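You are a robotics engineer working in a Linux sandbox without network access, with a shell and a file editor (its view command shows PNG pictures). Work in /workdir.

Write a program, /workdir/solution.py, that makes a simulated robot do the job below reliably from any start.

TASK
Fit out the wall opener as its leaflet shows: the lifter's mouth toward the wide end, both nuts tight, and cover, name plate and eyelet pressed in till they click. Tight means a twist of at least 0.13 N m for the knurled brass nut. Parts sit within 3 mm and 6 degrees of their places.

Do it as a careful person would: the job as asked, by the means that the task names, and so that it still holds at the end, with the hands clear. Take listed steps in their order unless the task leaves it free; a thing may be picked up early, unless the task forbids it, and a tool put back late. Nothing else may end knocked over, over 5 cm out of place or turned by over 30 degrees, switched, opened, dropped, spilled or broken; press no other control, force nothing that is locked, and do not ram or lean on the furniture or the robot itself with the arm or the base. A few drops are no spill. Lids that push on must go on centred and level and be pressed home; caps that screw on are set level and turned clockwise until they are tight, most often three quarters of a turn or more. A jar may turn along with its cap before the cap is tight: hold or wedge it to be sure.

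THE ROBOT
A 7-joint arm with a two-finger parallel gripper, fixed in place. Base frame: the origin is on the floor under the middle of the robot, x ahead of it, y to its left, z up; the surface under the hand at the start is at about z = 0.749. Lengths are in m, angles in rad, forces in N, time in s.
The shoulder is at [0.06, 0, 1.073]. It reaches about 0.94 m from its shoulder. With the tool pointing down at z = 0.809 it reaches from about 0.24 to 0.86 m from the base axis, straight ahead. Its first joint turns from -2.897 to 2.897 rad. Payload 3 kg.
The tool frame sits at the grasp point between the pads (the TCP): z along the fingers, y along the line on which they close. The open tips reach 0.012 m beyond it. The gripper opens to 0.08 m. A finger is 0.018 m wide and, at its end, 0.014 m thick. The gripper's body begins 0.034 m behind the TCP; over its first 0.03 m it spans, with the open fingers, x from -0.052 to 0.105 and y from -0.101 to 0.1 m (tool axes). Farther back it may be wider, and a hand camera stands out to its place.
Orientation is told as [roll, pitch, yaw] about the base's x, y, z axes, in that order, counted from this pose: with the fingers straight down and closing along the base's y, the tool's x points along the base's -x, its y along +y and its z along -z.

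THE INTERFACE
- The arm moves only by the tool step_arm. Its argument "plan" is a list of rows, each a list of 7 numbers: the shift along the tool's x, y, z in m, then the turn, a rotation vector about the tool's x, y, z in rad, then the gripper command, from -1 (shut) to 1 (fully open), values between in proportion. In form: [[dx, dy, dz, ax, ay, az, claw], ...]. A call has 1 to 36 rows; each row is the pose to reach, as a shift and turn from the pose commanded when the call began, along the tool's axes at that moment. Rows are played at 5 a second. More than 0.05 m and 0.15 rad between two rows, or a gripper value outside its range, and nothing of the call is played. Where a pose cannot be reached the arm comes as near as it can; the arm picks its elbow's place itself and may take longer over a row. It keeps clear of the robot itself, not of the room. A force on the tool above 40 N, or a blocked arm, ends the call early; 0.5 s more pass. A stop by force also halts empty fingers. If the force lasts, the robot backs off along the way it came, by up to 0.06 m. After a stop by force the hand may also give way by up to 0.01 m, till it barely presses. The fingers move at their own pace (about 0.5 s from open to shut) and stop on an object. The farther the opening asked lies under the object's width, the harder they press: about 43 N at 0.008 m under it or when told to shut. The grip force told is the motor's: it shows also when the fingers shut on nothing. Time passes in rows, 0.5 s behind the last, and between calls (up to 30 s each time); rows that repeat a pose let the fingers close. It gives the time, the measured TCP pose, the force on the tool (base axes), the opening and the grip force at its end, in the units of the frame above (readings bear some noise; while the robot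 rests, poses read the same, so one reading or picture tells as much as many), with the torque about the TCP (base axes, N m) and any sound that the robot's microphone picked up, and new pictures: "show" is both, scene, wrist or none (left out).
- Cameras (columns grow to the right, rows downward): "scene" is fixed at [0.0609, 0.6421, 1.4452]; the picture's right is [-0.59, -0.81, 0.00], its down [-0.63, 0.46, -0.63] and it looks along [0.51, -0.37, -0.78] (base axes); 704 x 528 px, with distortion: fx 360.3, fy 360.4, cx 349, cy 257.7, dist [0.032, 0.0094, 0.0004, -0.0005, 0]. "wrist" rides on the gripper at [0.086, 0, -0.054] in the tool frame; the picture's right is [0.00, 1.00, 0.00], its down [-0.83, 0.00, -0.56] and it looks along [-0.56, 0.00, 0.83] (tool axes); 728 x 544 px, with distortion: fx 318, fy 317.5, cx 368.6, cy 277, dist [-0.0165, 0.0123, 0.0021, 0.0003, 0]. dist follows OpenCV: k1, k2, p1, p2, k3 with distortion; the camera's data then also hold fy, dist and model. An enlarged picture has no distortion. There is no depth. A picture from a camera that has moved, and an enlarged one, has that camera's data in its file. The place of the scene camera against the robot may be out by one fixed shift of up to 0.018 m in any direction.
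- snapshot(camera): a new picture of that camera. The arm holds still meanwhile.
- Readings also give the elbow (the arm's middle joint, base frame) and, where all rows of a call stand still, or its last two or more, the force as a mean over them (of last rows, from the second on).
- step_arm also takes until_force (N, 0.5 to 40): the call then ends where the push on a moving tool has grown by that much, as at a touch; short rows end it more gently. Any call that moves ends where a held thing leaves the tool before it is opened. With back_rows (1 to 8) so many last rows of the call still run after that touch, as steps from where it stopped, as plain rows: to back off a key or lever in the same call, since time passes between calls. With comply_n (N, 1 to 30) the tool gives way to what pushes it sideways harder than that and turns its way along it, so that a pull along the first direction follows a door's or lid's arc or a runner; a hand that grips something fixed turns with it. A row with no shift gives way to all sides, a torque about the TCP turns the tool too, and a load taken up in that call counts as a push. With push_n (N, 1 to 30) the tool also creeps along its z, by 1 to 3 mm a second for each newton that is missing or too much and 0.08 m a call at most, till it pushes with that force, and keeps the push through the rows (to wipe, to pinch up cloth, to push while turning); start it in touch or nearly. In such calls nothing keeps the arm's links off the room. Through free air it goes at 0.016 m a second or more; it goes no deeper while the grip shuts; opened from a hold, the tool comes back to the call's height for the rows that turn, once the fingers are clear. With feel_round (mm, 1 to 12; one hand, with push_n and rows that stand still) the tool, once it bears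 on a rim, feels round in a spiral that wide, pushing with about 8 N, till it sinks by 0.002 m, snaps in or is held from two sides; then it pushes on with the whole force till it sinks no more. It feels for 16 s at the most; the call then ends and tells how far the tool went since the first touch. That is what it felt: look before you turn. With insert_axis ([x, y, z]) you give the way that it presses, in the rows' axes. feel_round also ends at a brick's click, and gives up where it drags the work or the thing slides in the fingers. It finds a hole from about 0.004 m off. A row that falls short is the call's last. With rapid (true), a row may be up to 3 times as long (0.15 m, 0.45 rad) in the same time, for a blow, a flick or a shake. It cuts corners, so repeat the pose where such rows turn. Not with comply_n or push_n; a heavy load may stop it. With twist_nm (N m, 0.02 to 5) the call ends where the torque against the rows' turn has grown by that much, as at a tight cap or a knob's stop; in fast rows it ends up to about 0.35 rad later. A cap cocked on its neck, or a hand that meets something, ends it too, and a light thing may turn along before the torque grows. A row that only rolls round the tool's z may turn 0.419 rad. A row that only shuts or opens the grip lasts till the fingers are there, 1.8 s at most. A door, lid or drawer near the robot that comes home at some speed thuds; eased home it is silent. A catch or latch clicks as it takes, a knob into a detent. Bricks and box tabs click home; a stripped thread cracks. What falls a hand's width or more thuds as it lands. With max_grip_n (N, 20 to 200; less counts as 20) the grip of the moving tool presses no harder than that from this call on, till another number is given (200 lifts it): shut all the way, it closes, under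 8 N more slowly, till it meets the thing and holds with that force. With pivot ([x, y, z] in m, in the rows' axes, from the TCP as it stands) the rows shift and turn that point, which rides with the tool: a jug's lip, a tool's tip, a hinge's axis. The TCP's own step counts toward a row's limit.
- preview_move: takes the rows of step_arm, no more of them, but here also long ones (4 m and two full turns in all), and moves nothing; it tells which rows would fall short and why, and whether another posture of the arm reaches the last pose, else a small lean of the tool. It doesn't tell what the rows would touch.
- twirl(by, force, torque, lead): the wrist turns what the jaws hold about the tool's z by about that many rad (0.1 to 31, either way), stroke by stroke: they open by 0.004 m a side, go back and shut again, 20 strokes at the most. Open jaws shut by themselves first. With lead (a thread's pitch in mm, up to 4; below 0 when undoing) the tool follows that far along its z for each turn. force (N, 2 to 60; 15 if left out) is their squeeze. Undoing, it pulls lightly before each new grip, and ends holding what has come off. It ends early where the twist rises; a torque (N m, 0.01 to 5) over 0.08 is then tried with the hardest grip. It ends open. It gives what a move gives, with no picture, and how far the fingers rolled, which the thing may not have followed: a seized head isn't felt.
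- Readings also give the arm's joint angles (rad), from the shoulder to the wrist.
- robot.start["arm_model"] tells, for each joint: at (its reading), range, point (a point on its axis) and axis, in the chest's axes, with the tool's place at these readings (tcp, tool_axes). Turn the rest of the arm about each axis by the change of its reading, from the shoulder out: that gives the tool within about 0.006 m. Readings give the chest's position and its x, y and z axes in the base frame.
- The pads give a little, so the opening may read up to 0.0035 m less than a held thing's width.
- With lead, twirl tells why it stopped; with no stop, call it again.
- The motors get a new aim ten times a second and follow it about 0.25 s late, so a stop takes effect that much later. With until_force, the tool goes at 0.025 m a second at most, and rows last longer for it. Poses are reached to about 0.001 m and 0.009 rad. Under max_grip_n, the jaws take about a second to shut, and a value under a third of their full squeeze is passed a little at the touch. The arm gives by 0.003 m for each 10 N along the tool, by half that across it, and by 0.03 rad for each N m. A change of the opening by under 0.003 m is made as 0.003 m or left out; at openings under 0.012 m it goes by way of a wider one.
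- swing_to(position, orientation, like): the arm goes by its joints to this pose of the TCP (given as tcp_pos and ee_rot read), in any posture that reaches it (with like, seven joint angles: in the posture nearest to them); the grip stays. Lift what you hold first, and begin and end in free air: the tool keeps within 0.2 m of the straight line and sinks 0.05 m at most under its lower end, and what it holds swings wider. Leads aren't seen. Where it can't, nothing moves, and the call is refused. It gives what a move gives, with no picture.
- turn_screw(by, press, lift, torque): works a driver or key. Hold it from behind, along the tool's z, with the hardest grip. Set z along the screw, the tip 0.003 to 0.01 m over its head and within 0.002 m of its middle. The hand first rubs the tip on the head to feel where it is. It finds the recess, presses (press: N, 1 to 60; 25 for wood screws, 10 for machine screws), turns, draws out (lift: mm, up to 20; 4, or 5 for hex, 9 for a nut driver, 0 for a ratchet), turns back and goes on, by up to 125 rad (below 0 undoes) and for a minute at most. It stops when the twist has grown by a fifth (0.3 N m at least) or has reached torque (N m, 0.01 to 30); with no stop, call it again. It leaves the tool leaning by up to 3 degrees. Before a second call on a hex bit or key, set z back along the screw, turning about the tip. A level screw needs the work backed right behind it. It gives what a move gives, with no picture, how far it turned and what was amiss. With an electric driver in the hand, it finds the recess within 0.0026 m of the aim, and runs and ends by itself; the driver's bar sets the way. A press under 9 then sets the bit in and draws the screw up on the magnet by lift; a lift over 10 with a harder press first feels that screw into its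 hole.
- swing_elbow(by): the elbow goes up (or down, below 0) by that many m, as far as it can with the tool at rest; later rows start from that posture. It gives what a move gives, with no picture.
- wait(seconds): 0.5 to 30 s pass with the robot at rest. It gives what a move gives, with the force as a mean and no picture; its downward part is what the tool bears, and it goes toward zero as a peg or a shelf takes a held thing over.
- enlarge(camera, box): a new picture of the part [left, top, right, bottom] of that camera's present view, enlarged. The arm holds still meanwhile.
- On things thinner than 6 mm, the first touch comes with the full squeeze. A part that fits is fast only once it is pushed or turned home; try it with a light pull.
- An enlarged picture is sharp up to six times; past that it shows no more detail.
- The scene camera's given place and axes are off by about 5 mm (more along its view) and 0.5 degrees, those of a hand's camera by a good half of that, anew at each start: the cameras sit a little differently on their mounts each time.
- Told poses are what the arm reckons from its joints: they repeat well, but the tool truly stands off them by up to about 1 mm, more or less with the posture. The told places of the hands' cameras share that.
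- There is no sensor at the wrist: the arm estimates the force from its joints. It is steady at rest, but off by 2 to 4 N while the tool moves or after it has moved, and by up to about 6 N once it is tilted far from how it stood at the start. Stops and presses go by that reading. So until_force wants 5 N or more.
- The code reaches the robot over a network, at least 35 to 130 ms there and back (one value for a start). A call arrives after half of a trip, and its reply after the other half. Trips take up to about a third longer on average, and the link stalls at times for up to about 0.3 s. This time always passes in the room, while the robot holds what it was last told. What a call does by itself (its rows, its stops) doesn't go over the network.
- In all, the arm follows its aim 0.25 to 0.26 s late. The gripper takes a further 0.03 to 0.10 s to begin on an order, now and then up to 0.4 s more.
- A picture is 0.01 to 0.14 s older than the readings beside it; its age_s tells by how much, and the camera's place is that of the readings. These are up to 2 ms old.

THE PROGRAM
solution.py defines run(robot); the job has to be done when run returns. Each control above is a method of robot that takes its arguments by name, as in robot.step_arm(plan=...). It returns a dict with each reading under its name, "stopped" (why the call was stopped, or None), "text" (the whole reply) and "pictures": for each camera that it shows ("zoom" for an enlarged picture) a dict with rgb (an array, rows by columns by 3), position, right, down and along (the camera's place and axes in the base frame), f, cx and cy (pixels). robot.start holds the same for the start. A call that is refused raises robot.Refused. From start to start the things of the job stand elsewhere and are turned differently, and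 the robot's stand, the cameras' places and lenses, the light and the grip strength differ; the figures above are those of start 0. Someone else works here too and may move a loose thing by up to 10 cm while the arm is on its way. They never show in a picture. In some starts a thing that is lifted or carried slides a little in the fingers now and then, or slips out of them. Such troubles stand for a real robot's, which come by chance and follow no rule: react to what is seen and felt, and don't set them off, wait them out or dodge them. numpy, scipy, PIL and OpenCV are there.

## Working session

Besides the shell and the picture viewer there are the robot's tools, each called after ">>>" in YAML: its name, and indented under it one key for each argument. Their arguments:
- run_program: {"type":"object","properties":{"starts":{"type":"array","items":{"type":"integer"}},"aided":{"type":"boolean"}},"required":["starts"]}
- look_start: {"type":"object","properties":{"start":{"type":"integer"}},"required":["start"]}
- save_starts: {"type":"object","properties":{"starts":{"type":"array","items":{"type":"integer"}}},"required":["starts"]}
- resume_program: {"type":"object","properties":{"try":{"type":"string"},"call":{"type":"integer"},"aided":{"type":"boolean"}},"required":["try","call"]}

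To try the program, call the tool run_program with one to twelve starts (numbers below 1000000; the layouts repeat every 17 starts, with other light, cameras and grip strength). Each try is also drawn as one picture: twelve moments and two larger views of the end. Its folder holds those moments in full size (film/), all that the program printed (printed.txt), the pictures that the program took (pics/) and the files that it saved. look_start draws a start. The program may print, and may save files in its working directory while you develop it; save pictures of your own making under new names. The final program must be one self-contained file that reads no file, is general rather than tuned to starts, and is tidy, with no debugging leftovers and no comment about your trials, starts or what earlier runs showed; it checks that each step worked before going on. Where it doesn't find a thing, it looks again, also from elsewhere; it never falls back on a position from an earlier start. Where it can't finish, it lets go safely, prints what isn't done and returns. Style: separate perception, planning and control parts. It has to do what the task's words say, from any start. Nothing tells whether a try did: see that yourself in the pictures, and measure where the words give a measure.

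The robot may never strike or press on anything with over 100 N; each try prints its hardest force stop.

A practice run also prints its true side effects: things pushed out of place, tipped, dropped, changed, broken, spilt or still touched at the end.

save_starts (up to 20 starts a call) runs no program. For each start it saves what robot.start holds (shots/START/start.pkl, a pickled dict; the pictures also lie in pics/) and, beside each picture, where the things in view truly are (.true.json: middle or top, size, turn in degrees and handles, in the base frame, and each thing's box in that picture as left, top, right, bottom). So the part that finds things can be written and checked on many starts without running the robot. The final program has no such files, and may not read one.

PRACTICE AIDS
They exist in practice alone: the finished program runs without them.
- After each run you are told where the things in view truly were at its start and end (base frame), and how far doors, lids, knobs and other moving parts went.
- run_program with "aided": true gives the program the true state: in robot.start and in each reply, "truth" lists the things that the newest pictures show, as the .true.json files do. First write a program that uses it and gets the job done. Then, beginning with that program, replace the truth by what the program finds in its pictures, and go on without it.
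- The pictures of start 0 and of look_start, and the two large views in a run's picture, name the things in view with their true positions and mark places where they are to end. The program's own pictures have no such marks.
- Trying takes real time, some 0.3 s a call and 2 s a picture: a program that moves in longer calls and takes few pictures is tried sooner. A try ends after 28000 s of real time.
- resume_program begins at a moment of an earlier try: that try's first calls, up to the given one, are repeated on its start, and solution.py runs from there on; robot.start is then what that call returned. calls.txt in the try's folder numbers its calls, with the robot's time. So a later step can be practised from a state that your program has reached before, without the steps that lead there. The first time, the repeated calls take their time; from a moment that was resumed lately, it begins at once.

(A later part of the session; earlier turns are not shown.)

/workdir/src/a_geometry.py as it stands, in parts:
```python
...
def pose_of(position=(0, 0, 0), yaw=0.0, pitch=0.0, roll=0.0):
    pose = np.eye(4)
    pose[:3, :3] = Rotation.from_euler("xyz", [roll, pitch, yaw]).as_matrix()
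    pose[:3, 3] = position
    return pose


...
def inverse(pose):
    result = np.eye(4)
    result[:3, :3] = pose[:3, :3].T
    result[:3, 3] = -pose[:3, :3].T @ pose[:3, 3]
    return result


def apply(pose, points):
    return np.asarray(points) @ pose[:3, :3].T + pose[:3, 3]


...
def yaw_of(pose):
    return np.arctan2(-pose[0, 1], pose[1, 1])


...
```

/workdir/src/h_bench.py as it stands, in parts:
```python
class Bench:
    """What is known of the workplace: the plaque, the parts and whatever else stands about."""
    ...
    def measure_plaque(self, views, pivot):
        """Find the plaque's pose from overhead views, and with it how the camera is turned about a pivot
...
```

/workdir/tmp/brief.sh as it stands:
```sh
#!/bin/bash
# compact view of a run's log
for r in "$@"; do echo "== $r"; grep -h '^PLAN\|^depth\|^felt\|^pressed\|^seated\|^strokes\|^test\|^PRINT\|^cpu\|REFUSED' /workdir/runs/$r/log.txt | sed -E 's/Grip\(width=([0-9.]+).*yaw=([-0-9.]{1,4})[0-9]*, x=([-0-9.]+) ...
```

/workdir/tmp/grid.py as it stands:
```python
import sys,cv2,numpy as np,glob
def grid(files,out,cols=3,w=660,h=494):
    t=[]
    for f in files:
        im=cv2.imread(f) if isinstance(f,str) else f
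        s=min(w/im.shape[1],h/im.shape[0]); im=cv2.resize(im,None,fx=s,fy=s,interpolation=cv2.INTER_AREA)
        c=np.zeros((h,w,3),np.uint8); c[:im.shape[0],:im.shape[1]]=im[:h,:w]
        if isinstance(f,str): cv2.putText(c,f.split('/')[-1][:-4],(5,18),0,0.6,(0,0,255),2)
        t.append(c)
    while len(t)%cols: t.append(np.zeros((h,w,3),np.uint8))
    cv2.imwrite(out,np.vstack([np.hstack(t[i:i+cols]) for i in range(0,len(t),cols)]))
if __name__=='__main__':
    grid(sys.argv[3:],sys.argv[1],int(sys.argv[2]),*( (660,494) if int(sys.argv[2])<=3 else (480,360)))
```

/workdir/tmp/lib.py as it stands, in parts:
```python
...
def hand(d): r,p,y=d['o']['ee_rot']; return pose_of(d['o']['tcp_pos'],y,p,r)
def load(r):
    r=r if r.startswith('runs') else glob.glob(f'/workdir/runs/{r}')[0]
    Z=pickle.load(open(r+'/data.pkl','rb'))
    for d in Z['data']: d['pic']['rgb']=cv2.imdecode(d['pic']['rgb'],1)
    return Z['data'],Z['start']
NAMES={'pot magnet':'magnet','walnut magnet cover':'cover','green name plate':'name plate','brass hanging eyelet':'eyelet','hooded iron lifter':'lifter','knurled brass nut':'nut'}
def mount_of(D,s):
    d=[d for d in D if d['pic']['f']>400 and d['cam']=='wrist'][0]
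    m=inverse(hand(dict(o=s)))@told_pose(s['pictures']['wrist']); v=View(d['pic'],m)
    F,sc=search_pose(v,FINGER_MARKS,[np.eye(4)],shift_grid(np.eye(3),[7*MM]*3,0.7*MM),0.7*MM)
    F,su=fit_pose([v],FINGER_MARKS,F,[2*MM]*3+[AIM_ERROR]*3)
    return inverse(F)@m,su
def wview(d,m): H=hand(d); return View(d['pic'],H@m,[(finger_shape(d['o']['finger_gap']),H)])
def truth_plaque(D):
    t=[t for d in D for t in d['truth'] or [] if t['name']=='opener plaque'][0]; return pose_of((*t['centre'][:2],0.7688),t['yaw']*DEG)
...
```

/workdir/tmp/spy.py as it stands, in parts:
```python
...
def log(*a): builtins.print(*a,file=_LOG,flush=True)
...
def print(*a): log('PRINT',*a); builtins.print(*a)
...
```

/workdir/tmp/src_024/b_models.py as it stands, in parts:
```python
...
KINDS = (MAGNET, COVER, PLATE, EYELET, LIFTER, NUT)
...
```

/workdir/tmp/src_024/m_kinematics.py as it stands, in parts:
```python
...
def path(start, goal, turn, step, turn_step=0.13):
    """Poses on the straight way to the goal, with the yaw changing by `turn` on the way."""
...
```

```bash
cd /workdir && for r in 55 58; do ls -la runs/025_start$r | head -12; tail -5 runs/025_start$r/printed.txt; tail -4 runs/025_start$r/log.txt | cut -c1-300; tail -2 runs/025_start$r/calls.txt | cut -c1-200; done; grep -h '^guess\|^mount\|^plaque' runs/025_start55/log.txt | cut -c1-400; grep -H '^cpu' runs/025*/log.txt
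```

```text
total 1416
drwxr-xr-x  4 agent agent    4096 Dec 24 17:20 .
drwxr-xr-x 71 agent agent    4096 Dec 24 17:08 ..
-rw-r--r--  1 agent agent    3244 Jan  1  1970 calls.txt
drwxr-xr-x  2 agent agent    4096 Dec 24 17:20 film
-rw-r--r--  1 agent agent 1285546 Jan  1  1970 film.png
-rw-r--r--  1 agent agent   27087 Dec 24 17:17 log.txt
drwxr-xr-x  2 agent agent    4096 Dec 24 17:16 pics
-rw-r--r--  1 agent agent      84 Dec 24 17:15 printed.txt
-rw-r--r--  1 agent agent  103093 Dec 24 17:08 solution.py
Setback: the plaque is not in sight.
Setback: the eyelet is no longer where it was.
   trial nut -33 0.38 [0.4077 0.626  0.7558] [ 0.39 -0.16  0.91] -36
confirm [('eyelet', [0.4085, 0.6259, 0.7418], -83, 0, 0.76, 0.81), ('nut', [0.405, 0.6231, 0.7485], 27, 22, 0.41, 0.81)]
PLAN eyelet True Grip(width=0.024, tips=0.0095, yaw=0.0, x=0.0, y=0.0, cost=0.0, play=0.011, leans=(-0.2792526803190927, 0.7853981633974483)) 1.1 lean -8
   #164 swing 0  319.1 [0.4085, 0.6258, 0.9399] [ 1.000e-01 -8.100e+00  1.209e+02] F [-1.6  1.4 -0.7] Tz -0.13 0.0799 0.0 [ 1.   0.6  0.   1.5  0.1  0.9 -1.2]  
163 308.4 s enlarge
164 319.1 s swing_to
total 1632
drwxr-xr-x  4 agent agent    4096 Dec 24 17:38 .
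drwxr-xr-x 71 agent agent    4096 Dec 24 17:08 ..
-rw-r--r--  1 agent agent   10121 Jan  1  1970 calls.txt
drwxr-xr-x  2 agent agent    4096 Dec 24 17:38 film
-rw-r--r--  1 agent agent 1423955 Jan  1  1970 film.png
-rw-r--r--  1 agent agent   83761 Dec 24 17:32 log.txt
drwxr-xr-x  2 agent agent   20480 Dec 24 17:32 pics
-rw-r--r--  1 agent agent     272 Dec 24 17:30 printed.txt
-rw-r--r--  1 agent agent  103093 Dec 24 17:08 solution.py
Setback: no magnet is in sight.
Setback: no magnet is in sight.
Setback: no magnet is in sight.
Setback: no magnet is in sight.
Setback: no magnet is in sight.
   trial magnet -44 0.4 [0.4606 0.5817 0.7511] [ 0.57 -0.33  0.75] -36
confirm [('magnet', [0.4608, 0.5821, 0.7471], -51, 3, 0.54, 0.27)]
   #494 swing 0  1083.6 [0.5557, 0.4539, 1.0585] [-1.000e-01  3.380e+01 -1.377e+02] F [-0.6 -0.6 -2. ] Tz -0.13 0.0799 0.1 [ 0.6  0.2  0.1  2.1 -0.   0.3 -3.1]  
   #495 enlarge wrist [308, 231, 430, 322] pic 224
494 1083.6 s swing_to
495 1083.8 s enlarge
guess [(0.69, [0.647, 0.61, 0.77], -44)]
mount [ 0.2 -3.2  1.9] 0.99
plaque [0.6274 0.5694 0.7681] -49.47 [ 1.37  0.03 -0.13] 0.17
guess [(0.24, [0.119, -0.323, 0.77], -72), (0.26, [0.278, -0.2, 0.77], -32), (0.28, [0.341, -0.02, 0.77], 16), (0.67, [0.614, 0.556, 0.77], -44), (0.31, [0.5, 0.568, 0.77], 136)]
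mount [ 0.3 -3.2  1.9] 1.0
plaque [0.6146 0.5579 0.7687] -45.01 [-0.18 -0.07  0.01] 0.77
runs/025_start13/log.txt:cpu 129.52499124599998
runs/025_start22/log.txt:cpu 119.714512948
runs/025_start43/log.txt:cpu 117.079307477
runs/025_start44/log.txt:cpu 115.94801144899999
runs/025_start48/log.txt:cpu 110.57258584
runs/025_start52/log.txt:cpu 143.115347223
runs/025_start59/log.txt:cpu 191.98511616899998
runs/025_start62/log.txt:cpu 103.72485121400001
runs/025_start66/log.txt:cpu 185.667013481
runs/025_start67/log.txt:cpu 164.886267786
```

```bash
cd /workdir && grep -v '^   trial' runs/025_start58/log.txt | sed -n '28,100p' | cut -c1-250
```

```text
   #22 swing 0  41.7 [0.3531, 0.6918, 1.0251] [   0.3   34.  -112.9] F [-2.1 -1.5 -2.8] Tz -0.13 0.0799 0.0 [ 1.1  0.4  0.1  1.8 -0.1  0.3 -3.1]  
   #23 snapshot wrist  pic 11
seen [('cover', [0.428, 0.406, 0.74], 0.96), ('nut', [0.381, 0.477, 0.74], 0.81), ('lifter', [0.361, 0.643, 0.74], 0.76), ('magnet', [0.368, 0.729, 0.74], 0.74), ('name plate', [0.355, 0.547, 0.74], 0.73), ('eyelet', [0.46, 0.583, 0.74], 0.73)]
   #24 enlarge wrist [305, 231, 426, 322] pic 12
confirm [('magnet', [0.3683, 0.7285, 0.74], 0, 0, 0.77, 1.0)]
PLAN magnet True Grip(width=0.025, tips=0.0058, yaw=0.0, x=0.0, y=0.0, cost=0.0, play=0.011, leans=(-0.17453292519943295, 0.17453292519943295)) 0.8 lean -8
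   #25 swing 0  52.0 [0.3681, 0.7281, 0.9394] [ 0.1 -7.9 66.2] F [-2.3 -1.2  0.6] Tz -0.02 0.0799 0.0 [ 1.2  0.8  0.   1.2 -0.   1.   0. ]  
   #26 step_ 5  53.6 [0.3683, 0.729, 0.7991] [ 0.  -8.2 65.7] F [-1.2 -1.6 -2. ] Tz 0.06 0.0799 0.1   
   #27 step_ 2 {'max_grip_n': 200} 55.0 [0.3683, 0.729, 0.7993] [ 0.  -8.2 65.7] F [-1.2 -1.6 -1.9] Tz 0.06 0.0362 0.1   
   #28 enlarge wrist [266, 210, 470, 363] pic 13
confirm [('magnet', [0.369, 0.7285, 0.74], 0, 0, 0.8, 1.0)]
   #29 step_ 4  56.7 [0.3693, 0.7282, 0.7725] [ 0.  -8.2 66.2] F [-0.9 -1.5  0.4] Tz 0.03 0.0362 0.2   
   #30 step_ 8 {'until_force': 9} 59.0 [0.3693, 0.7283, 0.7594] [ 0.  -8.2 66.2] F [-1.5 -1.1  0.8] Tz 0.01 0.0362 0.0 [ 1.2  1.2  0.   1.1 -0.   0.8  0. ]  
   #31 step_ 2 {'max_grip_n': 200} 60.2 [0.3693, 0.7284, 0.7598] [ 0.  -8.2 66.2] F [-1.6 -1.4  1. ] Tz 0.02 0.0214 31.9   
   #32 step_ 20  62.2 [0.3694, 0.7287, 0.7873] [ 0.  -8.2 66.2] F [ 0.  -1.5 -0.4] Tz -0.19 0.0 23.9 [ 1.2  1.1  0.   1.1 -0.   0.8  0. ] stopped in row 3: the held thing left the tool; the commanded pose is now the measured one 
PRINT Setback: the magnet slipped out of the fingers.
   #33 step_ 2 {'max_grip_n': 200} 63.3 [0.3693, 0.7286, 0.7868] [ 0.  -8.2 66.2] F [-0.4 -1.3 -0.5] Tz -0.18 0.0 24.1   
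   #34 step_ 4  64.7 [0.3692, 0.7287, 0.8268] [ 0.  -8.2 66.2] F [-1.9 -2.3 -0.9] Tz -0.03 0.0 24.0   
   #35 step_ 4  67.5 [0.3692, 0.7285, 0.9405] [ 0.  -8.2 66.2] F [-2.2 -1.3 -0.7] Tz -0.11 0.0 24.1   
   #36 swing 0  69.8 [0.5797, 0.5072, 0.9398] [-1.000e-01 -2.000e-01  1.048e+02] F [-0.8 -0.6 -2.6] Tz 0.01 0.0 23.7 [ 0.7  0.7  0.   1.4 -0.   1.  -1. ]  
   #37 step_ 4  71.2 [0.5795, 0.5077, 0.8229] [1.000e-01 0.000e+00 1.052e+02] F [-1.5  0.  -1. ] Tz 0.01 0.0 24.0   
   #38 step_ 2 {'max_grip_n': 200} 72.7 [0.5796, 0.5078, 0.8232] [1.000e-01 0.000e+00 1.052e+02] F [-1.8 -0.1 -1. ] Tz -0.03 0.0799 0.0   
   #39 enlarge wrist [196, 159, 540, 416] pic 14
follow [-0.54 -0.09 -0.19  0.    0.   -0.28] 0.83
seated [ 0.2 -0.2  2.2 13.2 36.3 -0. ] 0.47 0.43 0.13
   #40 step_ 4  74.4 [0.5791, 0.5078, 0.9401] [1.000e-01 0.000e+00 1.052e+02] F [-2.7 -1.1 -0.3] Tz -0.09 0.0799 0.1   
   #41 swing 0  78.1 [0.352, 0.6925, 1.0257] [-1.000e-01  3.410e+01 -1.131e+02] F [ 0.  -0.6 -1.2] Tz -0.25 0.0799 0.0 [ 1.1  0.4  0.1  1.8 -0.1  0.3 -3.1]  
   #42 snapshot wrist  pic 15
seen [('cover', [0.429, 0.404, 0.74], 0.97), ('nut', [0.382, 0.476, 0.74], 0.79), ('magnet', [0.37, 0.729, 0.74], 0.78), ('lifter', [0.362, 0.642, 0.74], 0.75), ('name plate', [0.356, 0.545, 0.74], 0.72)]
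   #43 swing 0  81.0 [0.3523, 0.6924, 1.0294] [  -0.2   34.1 -113.2] F [-0.8 -1.2 -1.8] Tz -0.3 0.0799 0.0 [ 1.1  0.4  0.1  1.8 -0.1  0.3 -3.1]  
   #44 enlarge wrist [309, 232, 430, 323] pic 16
   #45 swing 0  86.2 [0.3156, 0.5953, 0.9947] [-0.2 -4.1 66.8] F [ 0.2 -1.  -1.1] Tz -0.13 0.0799 0.0 [ 1.2  0.3  0.   1.8 -0.   0.9  0. ]  
   #46 enlarge wrist [309, 231, 430, 322] pic 17
   #47 swing 0  88.4 [0.5014, 0.3846, 1.025] [ 0.1 33.9 41.2] F [-0.5 -2.1  1.3] Tz 0.01 0.0799 0.1 [ 0.7  0.6  0.   1.3  0.   1.8 -0. ]  
   #48 snapshot wrist  pic 18
seen [('lifter', [0.362, 0.643, 0.74], 0.86), ('cover', [0.429, 0.405, 0.74], 0.78), ('name plate', [0.356, 0.547, 0.74], 0.74), ('nut', [0.382, 0.476, 0.74], 0.69), ('nut', [0.353, 0.386, 0.74], 0.64), ('magnet', [0.371, 0.729, 0.74], 0.5), ('nut', 
   #49 swing 0  95.8 [0.4438, 0.529, 1.0255] [  -0.2   34.1 -126.4] F [-2.7 -2.3 -0.8] Tz -0.24 0.0799 0.1 [ 0.8  0.2  0.1  2.2 -0.1  0.2 -3.1]  
   #50 snapshot wrist  pic 19
seen [('cover', [0.429, 0.405, 0.74], 0.93), ('lifter', [0.362, 0.642, 0.74], 0.74), ('magnet', [0.461, 0.582, 0.74], 0.71), ('nut', [0.353, 0.386, 0.74], 0.7), ('magnet', [0.37, 0.728, 0.74], 0.68), ('name plate', [0.355, 0.547, 0.74], 0.63), ('nut'
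   #51 swing 0  99.6 [0.4354, 0.5501, 1.0305] [   0.3   34.1 -124.3] F [ 0.2 -1.4 -2.2] Tz -0.03 0.0799 0.0 [ 1.   0.2 -0.   2.1 -0.   0.2 -3.1]  
   #52 enlarge wrist [307, 232, 429, 323] pic 20
   #53 swing 0  102.3 [0.5868, 0.5121, 0.9938] [  0.3  -4.  150.1] F [-1.4 -1.9 -1.2] Tz 0.13 0.0799 0.0 [ 0.7  0.7  0.   1.3  0.1  1.2 -1.9]  
   #54 enlarge wrist [308, 232, 429, 323] pic 21
   #55 swing 0  105.9 [0.3796, 0.4621, 0.9947] [-0.1 -4.1 55.3] F [-1.9 -2.3 -2.2] Tz -0.05 0.0799 0.1 [ 1.   0.1 -0.   2.2  0.   0.8  0. ]  
   #56 enlarge wrist [309, 231, 430, 322] pic 22
   #57 swing 0  109.4 [0.3472, 0.6725, 0.9946] [ -0.1  -4.  -39.5] F [-0.9 -2.2 -1.6] Tz 0.01 0.0799 0.1 [ 1.2  0.7 -0.   1.3 -0.1  1.2  1.9]  
   #58 enlarge wrist [308, 232, 430, 323] pic 23
confirm [('magnet', [0.4611, 0.5818, 0.7464], 0, 3, 0.59, 0.27)]
   #59 swing 0  119.1 [0.554, 0.4527, 1.0591] [ 1.000e-01  3.410e+01 -1.377e+02] F [-1.7 -1.2 -1.5] Tz -0.24 0.0799 0.1 [ 0.6  0.2  0.1  2.1 -0.1  0.3 -3.1]  
   #60 enlarge wrist [308, 232, 429, 323] pic 24
   #61 swing 0  121.8 [0.692, 0.3821, 1.023] [  0.2  -4.  137.3] F [-2.6 -0.8 -1.7] Tz -0.04 0.0799 0.0 [ 0.6  0.7 -0.   1.2  0.1  1.3 -1.9]  
   #62 enlarge wrist [307, 231, 429, 322] pic 25
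   #63 swing 0  125.3 [0.4798, 0.3802, 1.0232] [-0.1 -4.1 42.5] F [-0.7 -1.3 -0.7] Tz 0.16 0.0799 0.0 [ 0.8  0.1 -0.   2.1  0.   0.9 -0. ]  
   #64 enlarge wrist [308, 231, 429, 322] pic 26
   #65 swing 0  128.9 [0.4962, 0.5916, 1.0231] [  0.1  -3.8 -52.9] F [-1.9 -1.6 -0.8] Tz 0.02 0.0799 0.1 [ 1.   0.7 -0.   1.2 -0.   1.3  1.9]  
   #66 enlarge wrist [308, 233, 429, 323] pic 27
confirm [('magnet', [0.5906, 0.4911, 0.7811], 141, 81, 0.23, 0.43)]
   #67 swing 0  138.2 [0.5513, 0.6586, 1.0588] [-1.000e-01  3.400e+01 -1.267e+02] F [-0.3 -1.3 -0.7] Tz -0.11 0.0799 0.0 [ 0.9  0.6  0.1  1.4 -0.1  0.5 -3.1]  
   #68 enlarge wrist [308, 232, 430, 322] pic 28
   #69 swing 0  143.4 [0.4914, 0.573, 1.0232] [-0.2 -4.2 53.1] F [-2.2 -1.6 -3. ] Tz -0.01 0.0799 0.1 [ 0.9  0.5  0.   1.5 -0.   1.1  0. ]  
   #70 enlarge wrist [308, 231, 430, 322] pic 29
   #71 swing 0  148.7 [0.5561, 0.4076, 1.0586] [-1.000e-01  3.390e+01 -1.405e+02] F [-1.1  0.  -2. ] Tz -0.23 0.0799 0.0 [ 0.6  0.1  0.1  2.2 -0.   0.2 -3.1]  
   #72 enlarge wrist [308, 231, 429, 322] pic 30
   #73 swing 0  151.4 [0.6898, 0.3301, 1.0229] [  0.   -4.2 134.1] F [-1.4 -1.7 -2. ] Tz -0.02 0.0799 0.1 [ 0.4  0.6  0.   1.4  0.1  1.2 -1.9]  
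   #74 enlarge wrist [308, 231, 430, 322] pic 31
   #75 swing 0  154.9 [0.4774, 0.3396, 1.0238] [ 0.1 -4.1 39.2] F [-0.3 -0.5 -2. ] Tz 0.06 0.0799 0.1 [ 0.7 -0.   0.   2.2  0.   0.9 -0. ]  
   #76 enlarge wrist [307, 231, 429, 322] pic 32
   #77 swing 0  158.6 [0.5053, 0.5499, 1.0223] [  0.   -3.9 -55.9] F [-1.6 -1.1 -0.9] Tz 0.0 0.0799 0.1 [ 0.9  0.6 -0.   1.4 -0.1  1.2  1.9]  
   #78 enlarge wrist [308, 233, 430, 323] pic 33
confirm [('magnet', [0.586, 0.413, 0.764], 92, 66, 0.28, 0.48)]
   #79 swing 0  168.1 [0.4486, 0.7261, 1.0255] [ 1.000e-01  3.400e+01 -1.184e+02] F [-0.8  0.6 -0.7] Tz -0.05 0.0799 0.0 [ 1.   0.7  0.1  1.4 -0.1  0.5 -3.1]  
   #80 snapshot wrist  pic 34
seen [('lifter', [0.362, 0.642, 0.74], 0.78), ('eyelet', [0.461, 0.582, 0.74], 0.77), ('nut', [0.381, 0.475, 0.74], 0.72), ('magnet', [0.37, 0.729, 0.74], 0.56), ('name plate', [0.341, 0.546, 0.74], 0.36), ('magnet', [0.599, 0.686, 0.769], 0.36)]
```

```bash
cd /workdir && cat > tmp/t56.py <<'EOF'
import glob,re,sys
for f in sorted(sum([glob.glob('/workdir/runs/'+p+'/log.txt') for p in sys.argv[1:]],[])):
    L=open(f).read().split('\n'); cur=''; out=[]
    for i,l in enumerate(L):
        if l.startswith('PLAN'): m=re.match(r'PLAN (?:right )?(.*?) (True|False|Grip)',l); cur=m.group(1)+' tips'+re.search(r'tips=([0-9.]{1,6})',l).group(1)+' lean'+l.split('lean ')[-1]
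        if 'held thing left' in l or ('slipped' in l and 'held thing left' not in L[i-1]):
            k=i if 'left' in l else i-1
            g=re.search(r'#(\d+) step_ (\d+).*?\[([^\]]*)\] \[',L[k]); 
            p=re.search(r'\] F .*Tz \S+ (\S+) (\S+)',L[k-1])
            out.append('OUT %s call %s rows %s %s at [%s] prev gap/force %s'%(cur,g.group(1),g.group(2),(re.search(r'row \d+',l) or [''])[0],g.group(3),p and p.groups()))
        if l.startswith('held slid'):
            a=L[i-1].split(); b=l.split()
            if float(b[-1])>float(a[-1])+0.08: out.append('slid %s %s firm %s'%(cur,' '.join(b[2:]),a[-1]))
    if out: print(f.split('/')[-2]); print('   '+'\n   '.join(out))
EOF
python tmp/t56.py '016*' '020*' '022*' '025*'
```

```text
016_start0
   slid magnet tips0.0058 lean0 [ -0.1 0.1 1. -0. -14.1 0. ] 0.9 firm 0.71
   slid cover tips0.0075 lean0 [ -9.4 -0.9 -1.4 0. -163.6 -0. ] 0.55 firm 0.43
   slid cover tips0.0075 lean0 [ 9.9 0.9 -5.3 -0. 184.3 -0. ] 0.95 firm 0.29
   slid lifter tips0.0075 lean0 [ 2.5 0.2 -5.9 0. 183.5 -0.4] 0.61 firm 0.47
016_start12
   slid cover tips0.0075 lean0 [ 0.7 -0.1 -1.1 -0. 16.8 0. ] 0.98 firm 0.51
   OUT lifter tips0.0075 lean0 call 126 rows 21 row 5 at [0.3266, 0.4658, 0.8147] prev gap/force ('0.04', '25.5')
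   slid first nut tips0.0075 lean0 [-0.1 -0.1 0.7 0. -0.9 -0. ] 0.91 firm 0.79
   slid second nut tips0.0075 lean0 [-0.7 -0. 0.8 0. 12.7 -0. ] 1.0 firm 0.77
016_start2
   slid cover tips0.0075 lean0 [ 0.7 0. -0.9 0. 12.4 0. ] 0.97 firm 0.59
   slid name plate tips0.0075 lean0 [-0.9 0.1 -1.3 -0. -4.3 -3.6] 0.65 firm 0.48
   slid lifter tips0.0075 lean-8 [-1.3 0.2 1.4 0. -0.5 -2.7] 0.79 firm 0.59
016_start5
   OUT magnet tips0.0058 lean0 call 32 rows 17 row 15 at [0.5295, 0.4571, 0.7979] prev gap/force ('0.022', '33.8')
   slid cover tips0.0075 lean0 [ 0.7 0.2 -0.8 -0. 18.5 0. ] 0.98 firm 0.59
020_start0
   slid magnet tips0.0058 lean0 [ -0.4 0.1 1.2 -0. -12.5 0. ] 0.96 firm 0.73
   slid cover tips0.0075 lean0 [ 0.5 0. -0.3 -0. 25.3 -0. ] 0.95 firm 0.66
   slid lifter tips0.0075 lean-8 [-1.3 -0.1 1.2 0. 1.2 1.1] 0.81 firm 0.62
   slid first nut tips0.0075 lean0 [-1.4 -0.1 1.3 0. 25.1 -0. ] 0.81 firm 0.63
   slid first nut tips0.0075 lean0 [-1.1 0. 0.9 0. 0.1 0. ] 0.86 firm 0.67
   slid second nut tips0.0075 lean0 [-0.6 -0.2 0.9 -0. 21.6 0. ] 0.86 firm 0.75
020_start13
   slid cover tips0.0075 lean0 [ 0.8 -0.1 -0.7 -0. 16.2 -0. ] 0.96 firm 0.57
020_start2
   slid magnet tips0.0058 lean0 [ 1.1 0. -1.1 -0. -12.1 0. ] 0.94 firm 0.81
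   slid cover tips0.0075 lean0 [ 0.8 0. -1.1 -0. 9.3 -0. ] 0.93 firm 0.51
   slid lifter tips0.0075 lean-8 [-1.6 0.1 1.5 0. -5.5 -4.1] 0.74 firm 0.35
   OUT first nut tips0.0075 lean0 call 130 rows 15 row 5 at [0.3663, 0.4636, 0.8139] prev gap/force ('0.0196', '22.1')
   slid first nut tips0.0075 lean0 [-0.7 0.1 1. -0. -0.5 -0. ] 0.86 firm 0.75
020_start6
   slid cover tips0.0075 lean0 [ 0.7 0.1 -0.9 0. 15.2 0. ] 0.95 firm 0.63
   slid eyelet tips0.0095 lean-15 [ 1. 0.3 -0.8 0. -2.8 -0. ] 0.95 firm 0.86
020_start7
   slid magnet tips0.0058 lean8 [ 0.5 -0.2 -1.2 0. -12.9 0. ] 0.94 firm 0.85
   slid cover tips0.0075 lean0 [ 1.1 -0.2 -0.6 -0. 19.1 0. ] 0.95 firm 0.56
   slid eyelet tips0.0095 lean36 [ 1.1 -0.1 -2.7 -0. 78. -0. ] 1.0 firm 0.56
   slid lifter tips0.0075 lean-8 [-1.3 -0.2 1.2 -0. 4.8 5.4] 0.77 firm 0.56
   OUT first nut tips0.0075 lean0 call 134 rows 36 row 20 at [0.4208, 0.4375, 0.8143] prev gap/force ('0.0201', '24.6')
   OUT first nut tips0.0075 lean0 call 152 rows 17 row 4 at [0.4197, 0.4377, 0.8051] prev gap/force ('0.0194', '24.5')
   slid first nut tips0.0075 lean0 [-1.7 -0.2 0.5 0. 0.3 0. ] 0.84 firm 0.73
   slid second nut tips0.0075 lean-15 [ -1.6 -0.3 1.1 0. -15.6 -0. ] 0.79 firm 0.57
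022_start12
   slid magnet tips0.0058 lean0 [-0.2 -0.1 -1.4 0. -1.7 0. ] 0.94 firm 0.65
   OUT eyelet tips0.0095 lean0 call 93 rows 12 row 11 at [0.323, 0.6315, 0.8024] prev gap/force ('0.0216', '26.0')
   slid eyelet tips0.0095 lean0 [-0.7 -0.1 1.4 -0. 9.3 -0. ] 0.99 firm 0.68
   OUT lifter tips0.0075 lean0 call 193 rows 20 row 6 at [0.3282, 0.4712, 0.8144] prev gap/force ('0.04', '25.7')
   OUT first nut tips0.0075 lean0 call 231 rows 19 row 18 at [0.4393, 0.6308, 0.8146] prev gap/force ('0.0194', '25.8')
   slid second nut tips0.0075 lean0 [-3.500e+00 -3.000e-01 1.000e-01 -0.000e+00 -4.767e+02 0.000e+00] 0.49 firm 0.33
   slid second nut tips0.0075 lean0 [-4.200e+00 2.000e-01 -3.900e+00 -0.000e+00 3.084e+02 0.000e+00] 0.8 firm 0.53
022_start13
   slid magnet tips0.0058 lean0 [-0.7 0.2 1.2 -0. -8.9 0. ] 0.88 firm 0.74
022_start3
   slid first nut tips0.0075 lean0 [-0.4 -0. 1.1 -0. 25.9 0. ] 0.83 firm 0.62
022_start42
   slid cover tips0.0075 lean-8 [ 0.7 0. -0.4 0. 11.5 0. ] 1.0 firm 0.79
   slid first nut tips0.0075 lean-15 [-1.1 -0. 0.8 0. 20.9 0. ] 0.89 firm 0.77
022_start45
   slid magnet tips0.0058 lean0 [-0.5 -0. 0.9 -0. -8.7 0. ] 0.92 firm 0.76
   slid name plate tips0.0075 lean0 [ 1.5 0.1 -3.2 -0. 14.1 -0.1] 0.75 firm 0.55
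   slid eyelet tips0.0095 lean29 [ 1.5 -0.1 -0.6 0. 22.2 -0. ] 1.0 firm 0.85
   slid lifter tips0.0075 lean0 [ 0.6 -0. -1.4 -0. -18.4 -2.6] 0.9 firm 0.63
   slid first nut tips0.0075 lean0 [ 0.2 -0.1 1.3 0. 47.8 -0. ] 0.95 firm 0.77
022_start48
   slid magnet tips0.0058 lean0 [ 1.1 0. -2. -0. 1.2 0. ] 0.98 firm 0.65
022_start49
   slid cover tips0.0075 lean-8 [ 0.6 -0.2 -0.3 -0. 11.2 0. ] 0.97 firm 0.87
022_start50
   slid magnet tips0.0058 lean0 [ 1.7 -0.1 -1.8 -0. 0.2 0. ] 0.94 firm 0.65
   slid cover tips0.0075 lean0 [ 0.7 -0.1 -0.3 0. 17.7 -0. ] 0.95 firm 0.78
025_start13
   slid cover tips0.0075 lean0 [ 0.5 0. -0.4 -0. 12.7 -0. ] 0.96 firm 0.77
   slid lifter tips0.0075 lean0 [ 0.6 -0. -1.4 0. -22.6 6.3] 0.86 firm 0.69
025_start22
   slid eyelet tips0.0095 lean-8 [-0.4 0.1 -3.1 0. 1.2 -0. ] 0.98 firm 0.45
   slid lifter tips0.0075 lean0 [ -0.1 -0. -0.5 0. -14.6 0.2] 0.85 firm 0.76
   slid first nut tips0.0075 lean0 [-0.7 0.1 1.4 -0. 25.3 0. ] 0.79 firm 0.67
025_start43
   slid magnet tips0.0058 lean0 [ 0.6 -0. -1. -0. -7.1 0. ] 0.98 firm 0.76
   slid lifter tips0.0075 lean0 [-0.1 -0. -6.7 0. 23.7 4.2] 0.91 firm 0.44
   OUT second nut tips0.0075 lean0 call 285 rows 18 row 12 at [0.4642, 0.4739, 0.8211] prev gap/force ('0.0195', '27.4')
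025_start44
   slid lifter tips0.0075 lean-8 [ -1.2 -0.1 0.6 -0. -14.2 1.5] 0.87 firm 0.78
   slid first nut tips0.0075 lean-15 [-1.7 -0.2 1.1 0. 20.2 -0. ] 0.91 firm 0.63
025_start48
   slid name plate tips0.0075 lean0 [ 0.2 -0. 0.4 -0. -5.4 2.4] 0.59 firm 0.47
   slid lifter tips0.0075 lean0 [ 0.1 -0.1 -3.1 -0. -6. 1.5] 0.8 firm 0.32
   slid first nut tips0.0075 lean0 [-0.8 -0.1 0.5 -0. 12.4 0. ] 0.95 firm 0.84
025_start52
   OUT magnet tips0.0058 lean-8 call 32 rows 19 row 19 at [0.5295, 0.358, 0.7998] prev gap/force ('0.0216', '32.0')
   slid lifter tips0.0075 lean15 [ 0.1 -0.1 0.1 -0. -9.4 0. ] 0.86 firm 0.75
025_start55
   slid name plate tips0.0075 lean8 [ -0.6 -0.1 -4.9 0. -27.7 -1.8] 0.58 firm 0.37
025_start58
   OUT magnet tips0.0058 lean-8 call 32 rows 20 row 3 at [0.3694, 0.7287, 0.7873] prev gap/force ('0.0214', '31.9')
025_start59
   slid name plate tips0.0075 lean36 [ -1.1 -0.2 1.2 -0. -22. -2.7] 0.74 firm 0.54
   OUT lifter tips0.0075 lean-15 call 118 rows 15 row 11 at [0.5847, 0.5793, 0.8157] prev gap/force ('0.0398', '30.1')
   slid first nut tips0.0075 lean-15 [-2. -0.2 1. -0. 3. 0. ] 0.89 firm 0.5
025_start62
   slid lifter tips0.0075 lean0 [ 0.9 0. -0.9 -0. -16.7 -0.7] 0.91 firm 0.71
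   slid first nut tips0.0075 lean0 [-0.9 0.1 0.8 0. 21.2 0. ] 0.92 firm 0.76
025_start66
   OUT magnet tips0.0058 lean-8 call 32 rows 18 row 6 at [0.21, 0.675, 0.815] prev gap/force ('0.0216', '42.8')
   slid lifter tips0.0075 lean0 [ -0. -0.1 -4.1 0. -55.4 -1.1] 0.96 firm 0.4
   OUT second nut tips0.0075 lean0 call 342 rows 18 row 11 at [0.3722, 0.6021, 0.8159] prev gap/force ('0.0197', '43.0')
   OUT second nut tips0.0075 lean0 call 395 rows 19 row 5 at [0.3902, 0.5063, 0.816] prev gap/force ('0.0197', '42.4')
   slid second nut tips0.0075 lean0 [-0.8 -0.1 0.9 -0. 3.3 0. ] 0.94 firm 0.74
025_start67
   OUT magnet tips0.0058 lean0 call 36 rows 15 row 4 at [0.4525, 0.5857, 0.7991] prev gap/force ('0.022', '29.2')
```

```bash
cd /workdir && cat > tmp/t57.py <<'EOF'
exec(open('/workdir/tmp/lib.py').read())
import collections
R=collections.defaultdict(list); KK={k.name:k for k in KINDS}; out=[]
for r in sorted(glob.glob('/workdir/runs/025*')):
    if not os.path.exists(r+'/data.pkl'): continue
    Z=pickle.load(open(r+'/data.pkl','rb')); D=Z['data']; s=Z['start']
    for d in D[:14]: d['pic']['rgb']=cv2.imdecode(d['pic']['rgb'],1)
    m,su=mount_of(D,s)
    V=[wview(d,m) for d in D if d['pic']['f']<400 and d['cam']=='wrist'][:9]
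    b=Bench(); b.plaque=truth_plaque(D); m=m@b.measure_plaque(V,inverse(m)[:3,3])
    for i,d in enumerate(D):
        k=d.get('kept',{}).get('held')
        if not k: continue
        kind=KK[k['kind']]; H=hand(d); level=pose_of(H[:3,3],yaw_of(H))
        ts=[np.array(t['centre']) for t in d['truth'] if NAMES.get(t['name'])==kind.name]
        if not ts: continue
        t=min(ts,key=lambda t:np.linalg.norm(t-H[:3,3]))
        row=[]
        for P in (k['expected'],k['firm'][0],k['slid'][0]): row+=list(level[:3,:3].T@(apply(P,kind.middle)-t)*1e3)
        R[kind.name].append(row+[k['firm'][1],k['slid'][1]])
        out.append(dict(run=r,d=d,m=m,k=k))
    del Z,D
pickle.dump(out,open('tmp/held.pkl','wb'))
for k,v in R.items():
    v=np.array(v); print(k,len(v)); print('  med',np.median(v,0).round(2)); print('  mad',(1.48*np.median(abs(v-np.median(v,0)),0)).round(2))
EOF
python tmp/t57.py
```

```text
magnet 9
  med [-0.47 -0.14  0.77 -0.48 -0.19  0.65  0.05 -0.17  0.63  0.96  0.96]
  mad [0.11 0.35 0.57 0.6  0.36 0.37 0.15 0.36 0.95 0.03 0.06]
cover 10
  med [ 0.02  0.19 -0.1   0.32  0.18 -0.26  0.35  0.2  -0.31  0.93  0.93]
  mad [0.44 0.58 0.54 0.33 0.59 0.48 0.47 0.6  0.58 0.03 0.04]
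name plate 10
  med [-0.13  0.17 -0.08  0.53  0.22 -0.11  0.71  0.22 -0.18  0.79  0.8 ]
  mad [0.42 0.52 0.63 0.51 0.57 0.61 0.74 0.71 0.53 0.03 0.04]
eyelet 10
  med [ 0.12  0.02  0.45 -0.1  -0.04  0.44  0.22 -0.04  0.21  0.98  0.98]
  mad [0.8  0.47 0.13 0.46 0.54 0.23 0.63 0.55 0.27 0.02 0.03]
lifter 13
  med [0.5  0.1  0.46 0.72 0.11 0.19 0.68 0.02 0.09 0.75 0.87]
  mad [0.82 0.44 1.12 0.77 0.42 0.96 0.45 0.49 0.45 0.1  0.03]
nut 20
  med [ 0.52  0.02  0.19  0.5  -0.02  0.2  -0.26  0.03  0.7   0.86  0.89]
  mad [0.64 0.35 0.45 0.62 0.31 0.47 0.71 0.36 0.68 0.07 0.05]
```

```bash
cd /workdir && grep -B7 -A12 'Setback: the arm was stopped' runs/025_start13/log.txt | cut -c1-330; echo; grep -n 'above 40\|force' runs/025_start67/log.txt | grep -v until_force | cut -c1-330
```

```text
   #117 enlarge wrist [159, 219, 562, 520] pic 37
confirm [('lifter', [0.5126, 0.7132, 0.7418], -2, 0, 0.72, 1.0)]
   #118 step_ 3  236.6 [0.514, 0.7129, 0.7908] [  0.   35.8 -92.4] F [ 1.8  0.2 -1.3] Tz 0.19 0.041 0.1   
   #119 step_ 15 {'until_force': 9} 240.4 [0.5144, 0.7131, 0.7628] [  0.1  35.8 -92.3] F [ 1.4  0.5 -0.6] Tz 0.17 0.041 0.0 [ 1.2  1.3 -0.3  1.   1.2  0.6  1.9]  
   #120 step_ 2 {'max_grip_n': 200} 241.6 [0.5143, 0.7131, 0.7629] [  0.1  35.8 -92.3] F [ 1.1  0.4 -0.6] Tz 0.16 0.0293 43.4   
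   #121 step_ 36  248.3 [0.445, 0.6244, 0.7929] [ 0.2 36.1 -4.6] F [ 1.2 -0.9 -0.8] Tz 0.11 0.0293 42.9 [ 0.9  1.5 -0.1  0.4  0.6  1.7  0.9]  {'out of reach, approached as far as the arm can': 'row 22 (row 22: the arm is stretched; short by 0.002 m and 0'}
   #122 step_ 16  249.1 [0.4448, 0.6242, 0.7933] [ 0.2 36.  -4.1] F [ 0.6 -0.4 -1.1] Tz 0.1 0.0293 43.2 [ 0.9  1.4 -0.1  0.4  0.6  1.7  0.9]  {'out of reach, approached as far as the arm can': 'row 1 (row 1: the arm is stretched; short by 0.001 m and 0.1'}
PRINT Setback: the arm was stopped while it carried the lifter.
   #123 step_ 9  253.8 [0.4446, 0.5715, 0.7748] [-0.2 36.   0.1] F [ 1.7  0.4 -1.7] Tz 0.32 0.0293 43.1 [ 0.9  1.1 -0.1  1.   0.6  1.5  0.6]  
   #124 step_ 9 {'until_force': 6} 256.3 [0.4454, 0.5716, 0.7628] [ 0.  35.9  0.2] F [1.4 0.8 0.6] Tz 0.43 0.0293 43.7 [ 0.9  1.2 -0.1  1.   0.6  1.5  0.6] stopped in row 9: the force on the tool changed by as much as was asked; the commanded pos 
   #125 step_ 2 {'max_grip_n': 200} 257.5 [0.4454, 0.5716, 0.7628] [-0.1 35.9  0.2] F [1.5 0.9 0.4] Tz 0.41 0.041 0.2   
   #126 step_ 4  258.9 [0.4452, 0.5719, 0.8034] [ 0.  35.9  0.2] F [ 0.3 -0.1 -1.2] Tz 0.13 0.041 0.1   
   #127 step_ 2 {'max_grip_n': 200} 259.9 [0.4452, 0.5718, 0.803] [ 0.  35.9  0.2] F [ 0.2 -0.2 -1.2] Tz 0.13 0.041 0.0   
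   #128 step_ 4  261.3 [0.445, 0.5719, 0.8428] [ 0.  35.9  0.2] F [0.8 0.2 0.2] Tz 0.23 0.041 0.1   
   #129 step_ 4  264.2 [0.4452, 0.5723, 0.9419] [ 0.  35.9  0.2] F [-0.2 -0.3  0. ] Tz 0.12 0.041 0.1   
   #130 swing 0  267.4 [0.5797, 0.5405, 0.9421] [  0.   -0.2 105.2] F [-0.1  1.3 -1. ] Tz 0.11 0.041 0.1 [ 0.8  0.8  0.   1.2 -0.   1.1 -1. ]  
   #131 step_ 4  268.8 [0.5803, 0.5411, 0.8462] [ 0.000e+00 -1.000e-01  1.051e+02] F [ 0.3  1.7 -1.9] Tz 0.1 0.041 0.1   
   #132 step_ 2 {'max_grip_n': 200} 269.9 [0.5804, 0.541, 0.8462] [  0.   -0.2 105.1] F [ 0.3  1.7 -1.9] Tz 0.1 0.0802 0.1   
   #133 enlarge wrist [154, 139, 570, 451] pic 38
follow [-0.23 -0.25 -0.19  0.    0.   -4.71] 0.65
```

```bash
cd /workdir && tmp/brief.sh '025_start*' 2>/dev/null >/dev/null; for r in 22 44 13 48 43 52 59 62 66 67; do tmp/brief.sh 025_start$r | grep 'nut\|==' | sed 's/test //g; s/w0.0206 yaw0.0 x0.0 y0.0//; s/seated \[[-0-9.]* [-0-9.]* \([-0-9.]*\) [^]]*\] [0-9.]* [0-9.]* [0-9.]*/z\1/g' | cut -c1-300; done
```

```text
== 025_start22
PLAN first nut True  p0.011 0.4 lean 0;depth 13.3 0;felt True 13.0 0;z6.3;z6.3;1;2;3;z0.2;
PLAN second nut True  p0.011 0.1 lean 0;depth 12.0 0;felt True 11.8 0;z6.5;z5.8;1;2;3;z0.7;PRINT The wall opener is fitted out.;cpu 119.714512948;
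== 025_start44
PLAN first nut True  p0.011 5.0 lean -15;depth 14.3 0;felt True 12.7 0;z6.5;z6.9;1;2;3;z0.3;
PLAN second nut True  p0.011 0.6 lean 0;depth 11.9 0;felt True 11.5 0;z6.6;z5.7;1;2;3;z0.8;PRINT The wall opener is fitted out.;cpu 115.94801144899999;
== 025_start13
PLAN first nut True  p0.011 0.1 lean 0;depth 12.5 0;felt True 11.6 0;z5.8;z6.6;0;1;2;3;z0.3;
PLAN second nut True  p0.011 0.7 lean 0;depth 12.5 0;felt True 12.1 0;z6.4;z5.6;1;2;3;z0.7;PRINT The wall opener is fitted out.;cpu 129.52499124599998;
== 025_start48
PLAN first nut True  p0.011 0.0 lean 0;depth 12.7 0;felt True 12.3 0;z6.4;z7.;1;2;3;z0.5;
PLAN second nut True  p0.011 0.1 lean 0;depth 12.2 0;felt True 11.8 0;z6.3;z5.7;1;2;0;1;2;3;z0.6;PRINT The wall opener is fitted out.;cpu 110.57258584;
== 025_start43
PLAN first nut False  p0.011 2.8 lean -22;
PLAN first nut True  p0.011 0.1 lean 0;depth 12.0 0;felt True 11.5 0;z6.3;z6.8;1;2;3;z0.5;
PLAN second nut True  p0.011 0.1 lean 0;PRINT Setback: the nut slipped out of the fingers.;z6.5;
PLAN right second nut  p0.011 15.4 lean -22 50 tilt 90 18;
PLAN second nut True  p0.011 0.1 lean 0;depth 12.1 0;felt True 11.3 0;z6.3;z5.6;1;2;3;z0.7;PRINT The wall opener is fitted out.;cpu 117.079307477;
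== 025_start52
PLAN first nut True  p0.011 0.2 lean 0;PRINT Setback: the nut is no longer where it was.;z8.;
PLAN first nut False  p0.011 3.5 lean -22;
PLAN first nut False  p0.011 3.5 lean -22;
PLAN first nut True  p0.011 0.1 lean 0;
PLAN first nut True  p0.011 0.1 lean 0;depth 12.2 0;felt True 11.6 0;z6.7;z7.;1;2;3;z0.4;
PLAN second nut True  p0.011 0.1 lean 0;
PLAN second nut True  p0.011 0.1 lean 0;depth 12.4 0;felt True 12.0 0;z6.4;z5.8;1;2;3;z0.7;PRINT The wall opener is fitted out.;cpu 143.115347223;
== 025_start59
PLAN first nut True  p0.011 5.6 lean -15;depth 14.0 0;felt True 12.7 0;z6.7;z6.9;1;2;3;z0.6;
PLAN second nut True  p0.011 7.1 lean 29;depth 12.5 0;felt True 12.2 0;z5.3;z6.5;1;2;3;z0.7;PRINT The wall opener is fitted out.;cpu 191.98511616899998;
== 025_start62
PLAN first nut True  p0.011 0.1 lean 0;depth 12.6 0;felt True 12.7 0;z6.6;z6.8;1;2;3;z0.8;
PLAN second nut True  p0.011 0.6 lean 0;depth 12.2 0;felt True 11.9 0;z6.7;z5.7;1;2;3;z0.8;PRINT The wall opener is fitted out.;cpu 103.72485121400001;
== 025_start66
PLAN first nut True  p0.011 0.3 lean 0;depth 12.2 0;felt True 11.8 0;z6.2;z6.9;1;2;3;z0.7;
PLAN second nut True  p0.011 0.3 lean 0;PRINT Setback: the nut slipped out of the fingers.;seated [0.2 0.2 10.3 34.4 28.8 -0. ] -0.02 0.0 0.72;
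PLAN right second nut  p0.011 21.6 lean 36 -33 tilt 90 21;
PLAN second nut True  p0.011 0.3 lean 0;
PLAN second nut True  p0.011 0.3 lean 0;PRINT Setback: the nut slipped out of the fingers.;seated [-0. 0. 9.6 20.8 5.3 -0. ] -0.03 0.0 0.74;
PLAN second nut True  p0.011 0.3 lean 0;
PLAN second nut True  p0.011 0.3 lean 0;depth 12.9 0;felt False 12.2 0;z6.7;z6.9;1;2;0;1;2;3;z0.5;PRINT The wall opener is fitted out.;cpu 185.667013481;
== 025_start67
PLAN first nut False  p0.011 3.4 lean 29;
PLAN first nut True  p0.011 0.4 lean 0;PRINT Setback: the nut is no longer where it was.;z8.5;
PLAN first nut True  p0.011 0.1 lean 0;depth 12.2 0;felt True 11.8 0;z6.5;z6.9;1;2;3;z0.6;
PLAN second nut True  p0.011 0.6 lean 0;
PLAN second nut True  p0.011 0.6 lean 0;depth 11.9 0;felt True 11.5 0;z6.2;z6.;0;1;2;0;1;0;1;0;1;0;PRINT Setback: the second nut did not come tight.;z0.2;z-0.1;0;0;0;1;2;0;1;0;1;0;PRINT Setback: the second nut did not come tight.;z0.3;z0.1;0;1;2;3;z0.4;PRINT The wall opener is fitted out.;cpu 164.88
```

```bash
cd /workdir && grep -n 'stopped' runs/025_start67/log.txt | grep -v 'changed by as much\|torque\|it sank\|held thing' | cut -c1-330; awk '/^PLAN second nut/{c++} c>=2' runs/025_start67/log.txt | grep 'twist_nm\|PRINT\|40' | cut -c1-220 | sed -n '1,70p' | grep 'twist_nm\|PRINT'
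```

```text
283:   #169 step_ 13 {'until_force': 32} 341.0 [0.5803, 0.6273, 0.783] [  0.  -15.6  53.9] F [-1.3 -1.8  3.5] Tz -0.04 0.0216 29.7 [ 1.   1.2 -0.2  1.1  0.3  0.7 -0.2] stopped in row 12: the force on the tool passed its limit at 40 N (the readings are from a {'heard': 'snap', 'stops so far': '1, the hardest at 40 N'}
```

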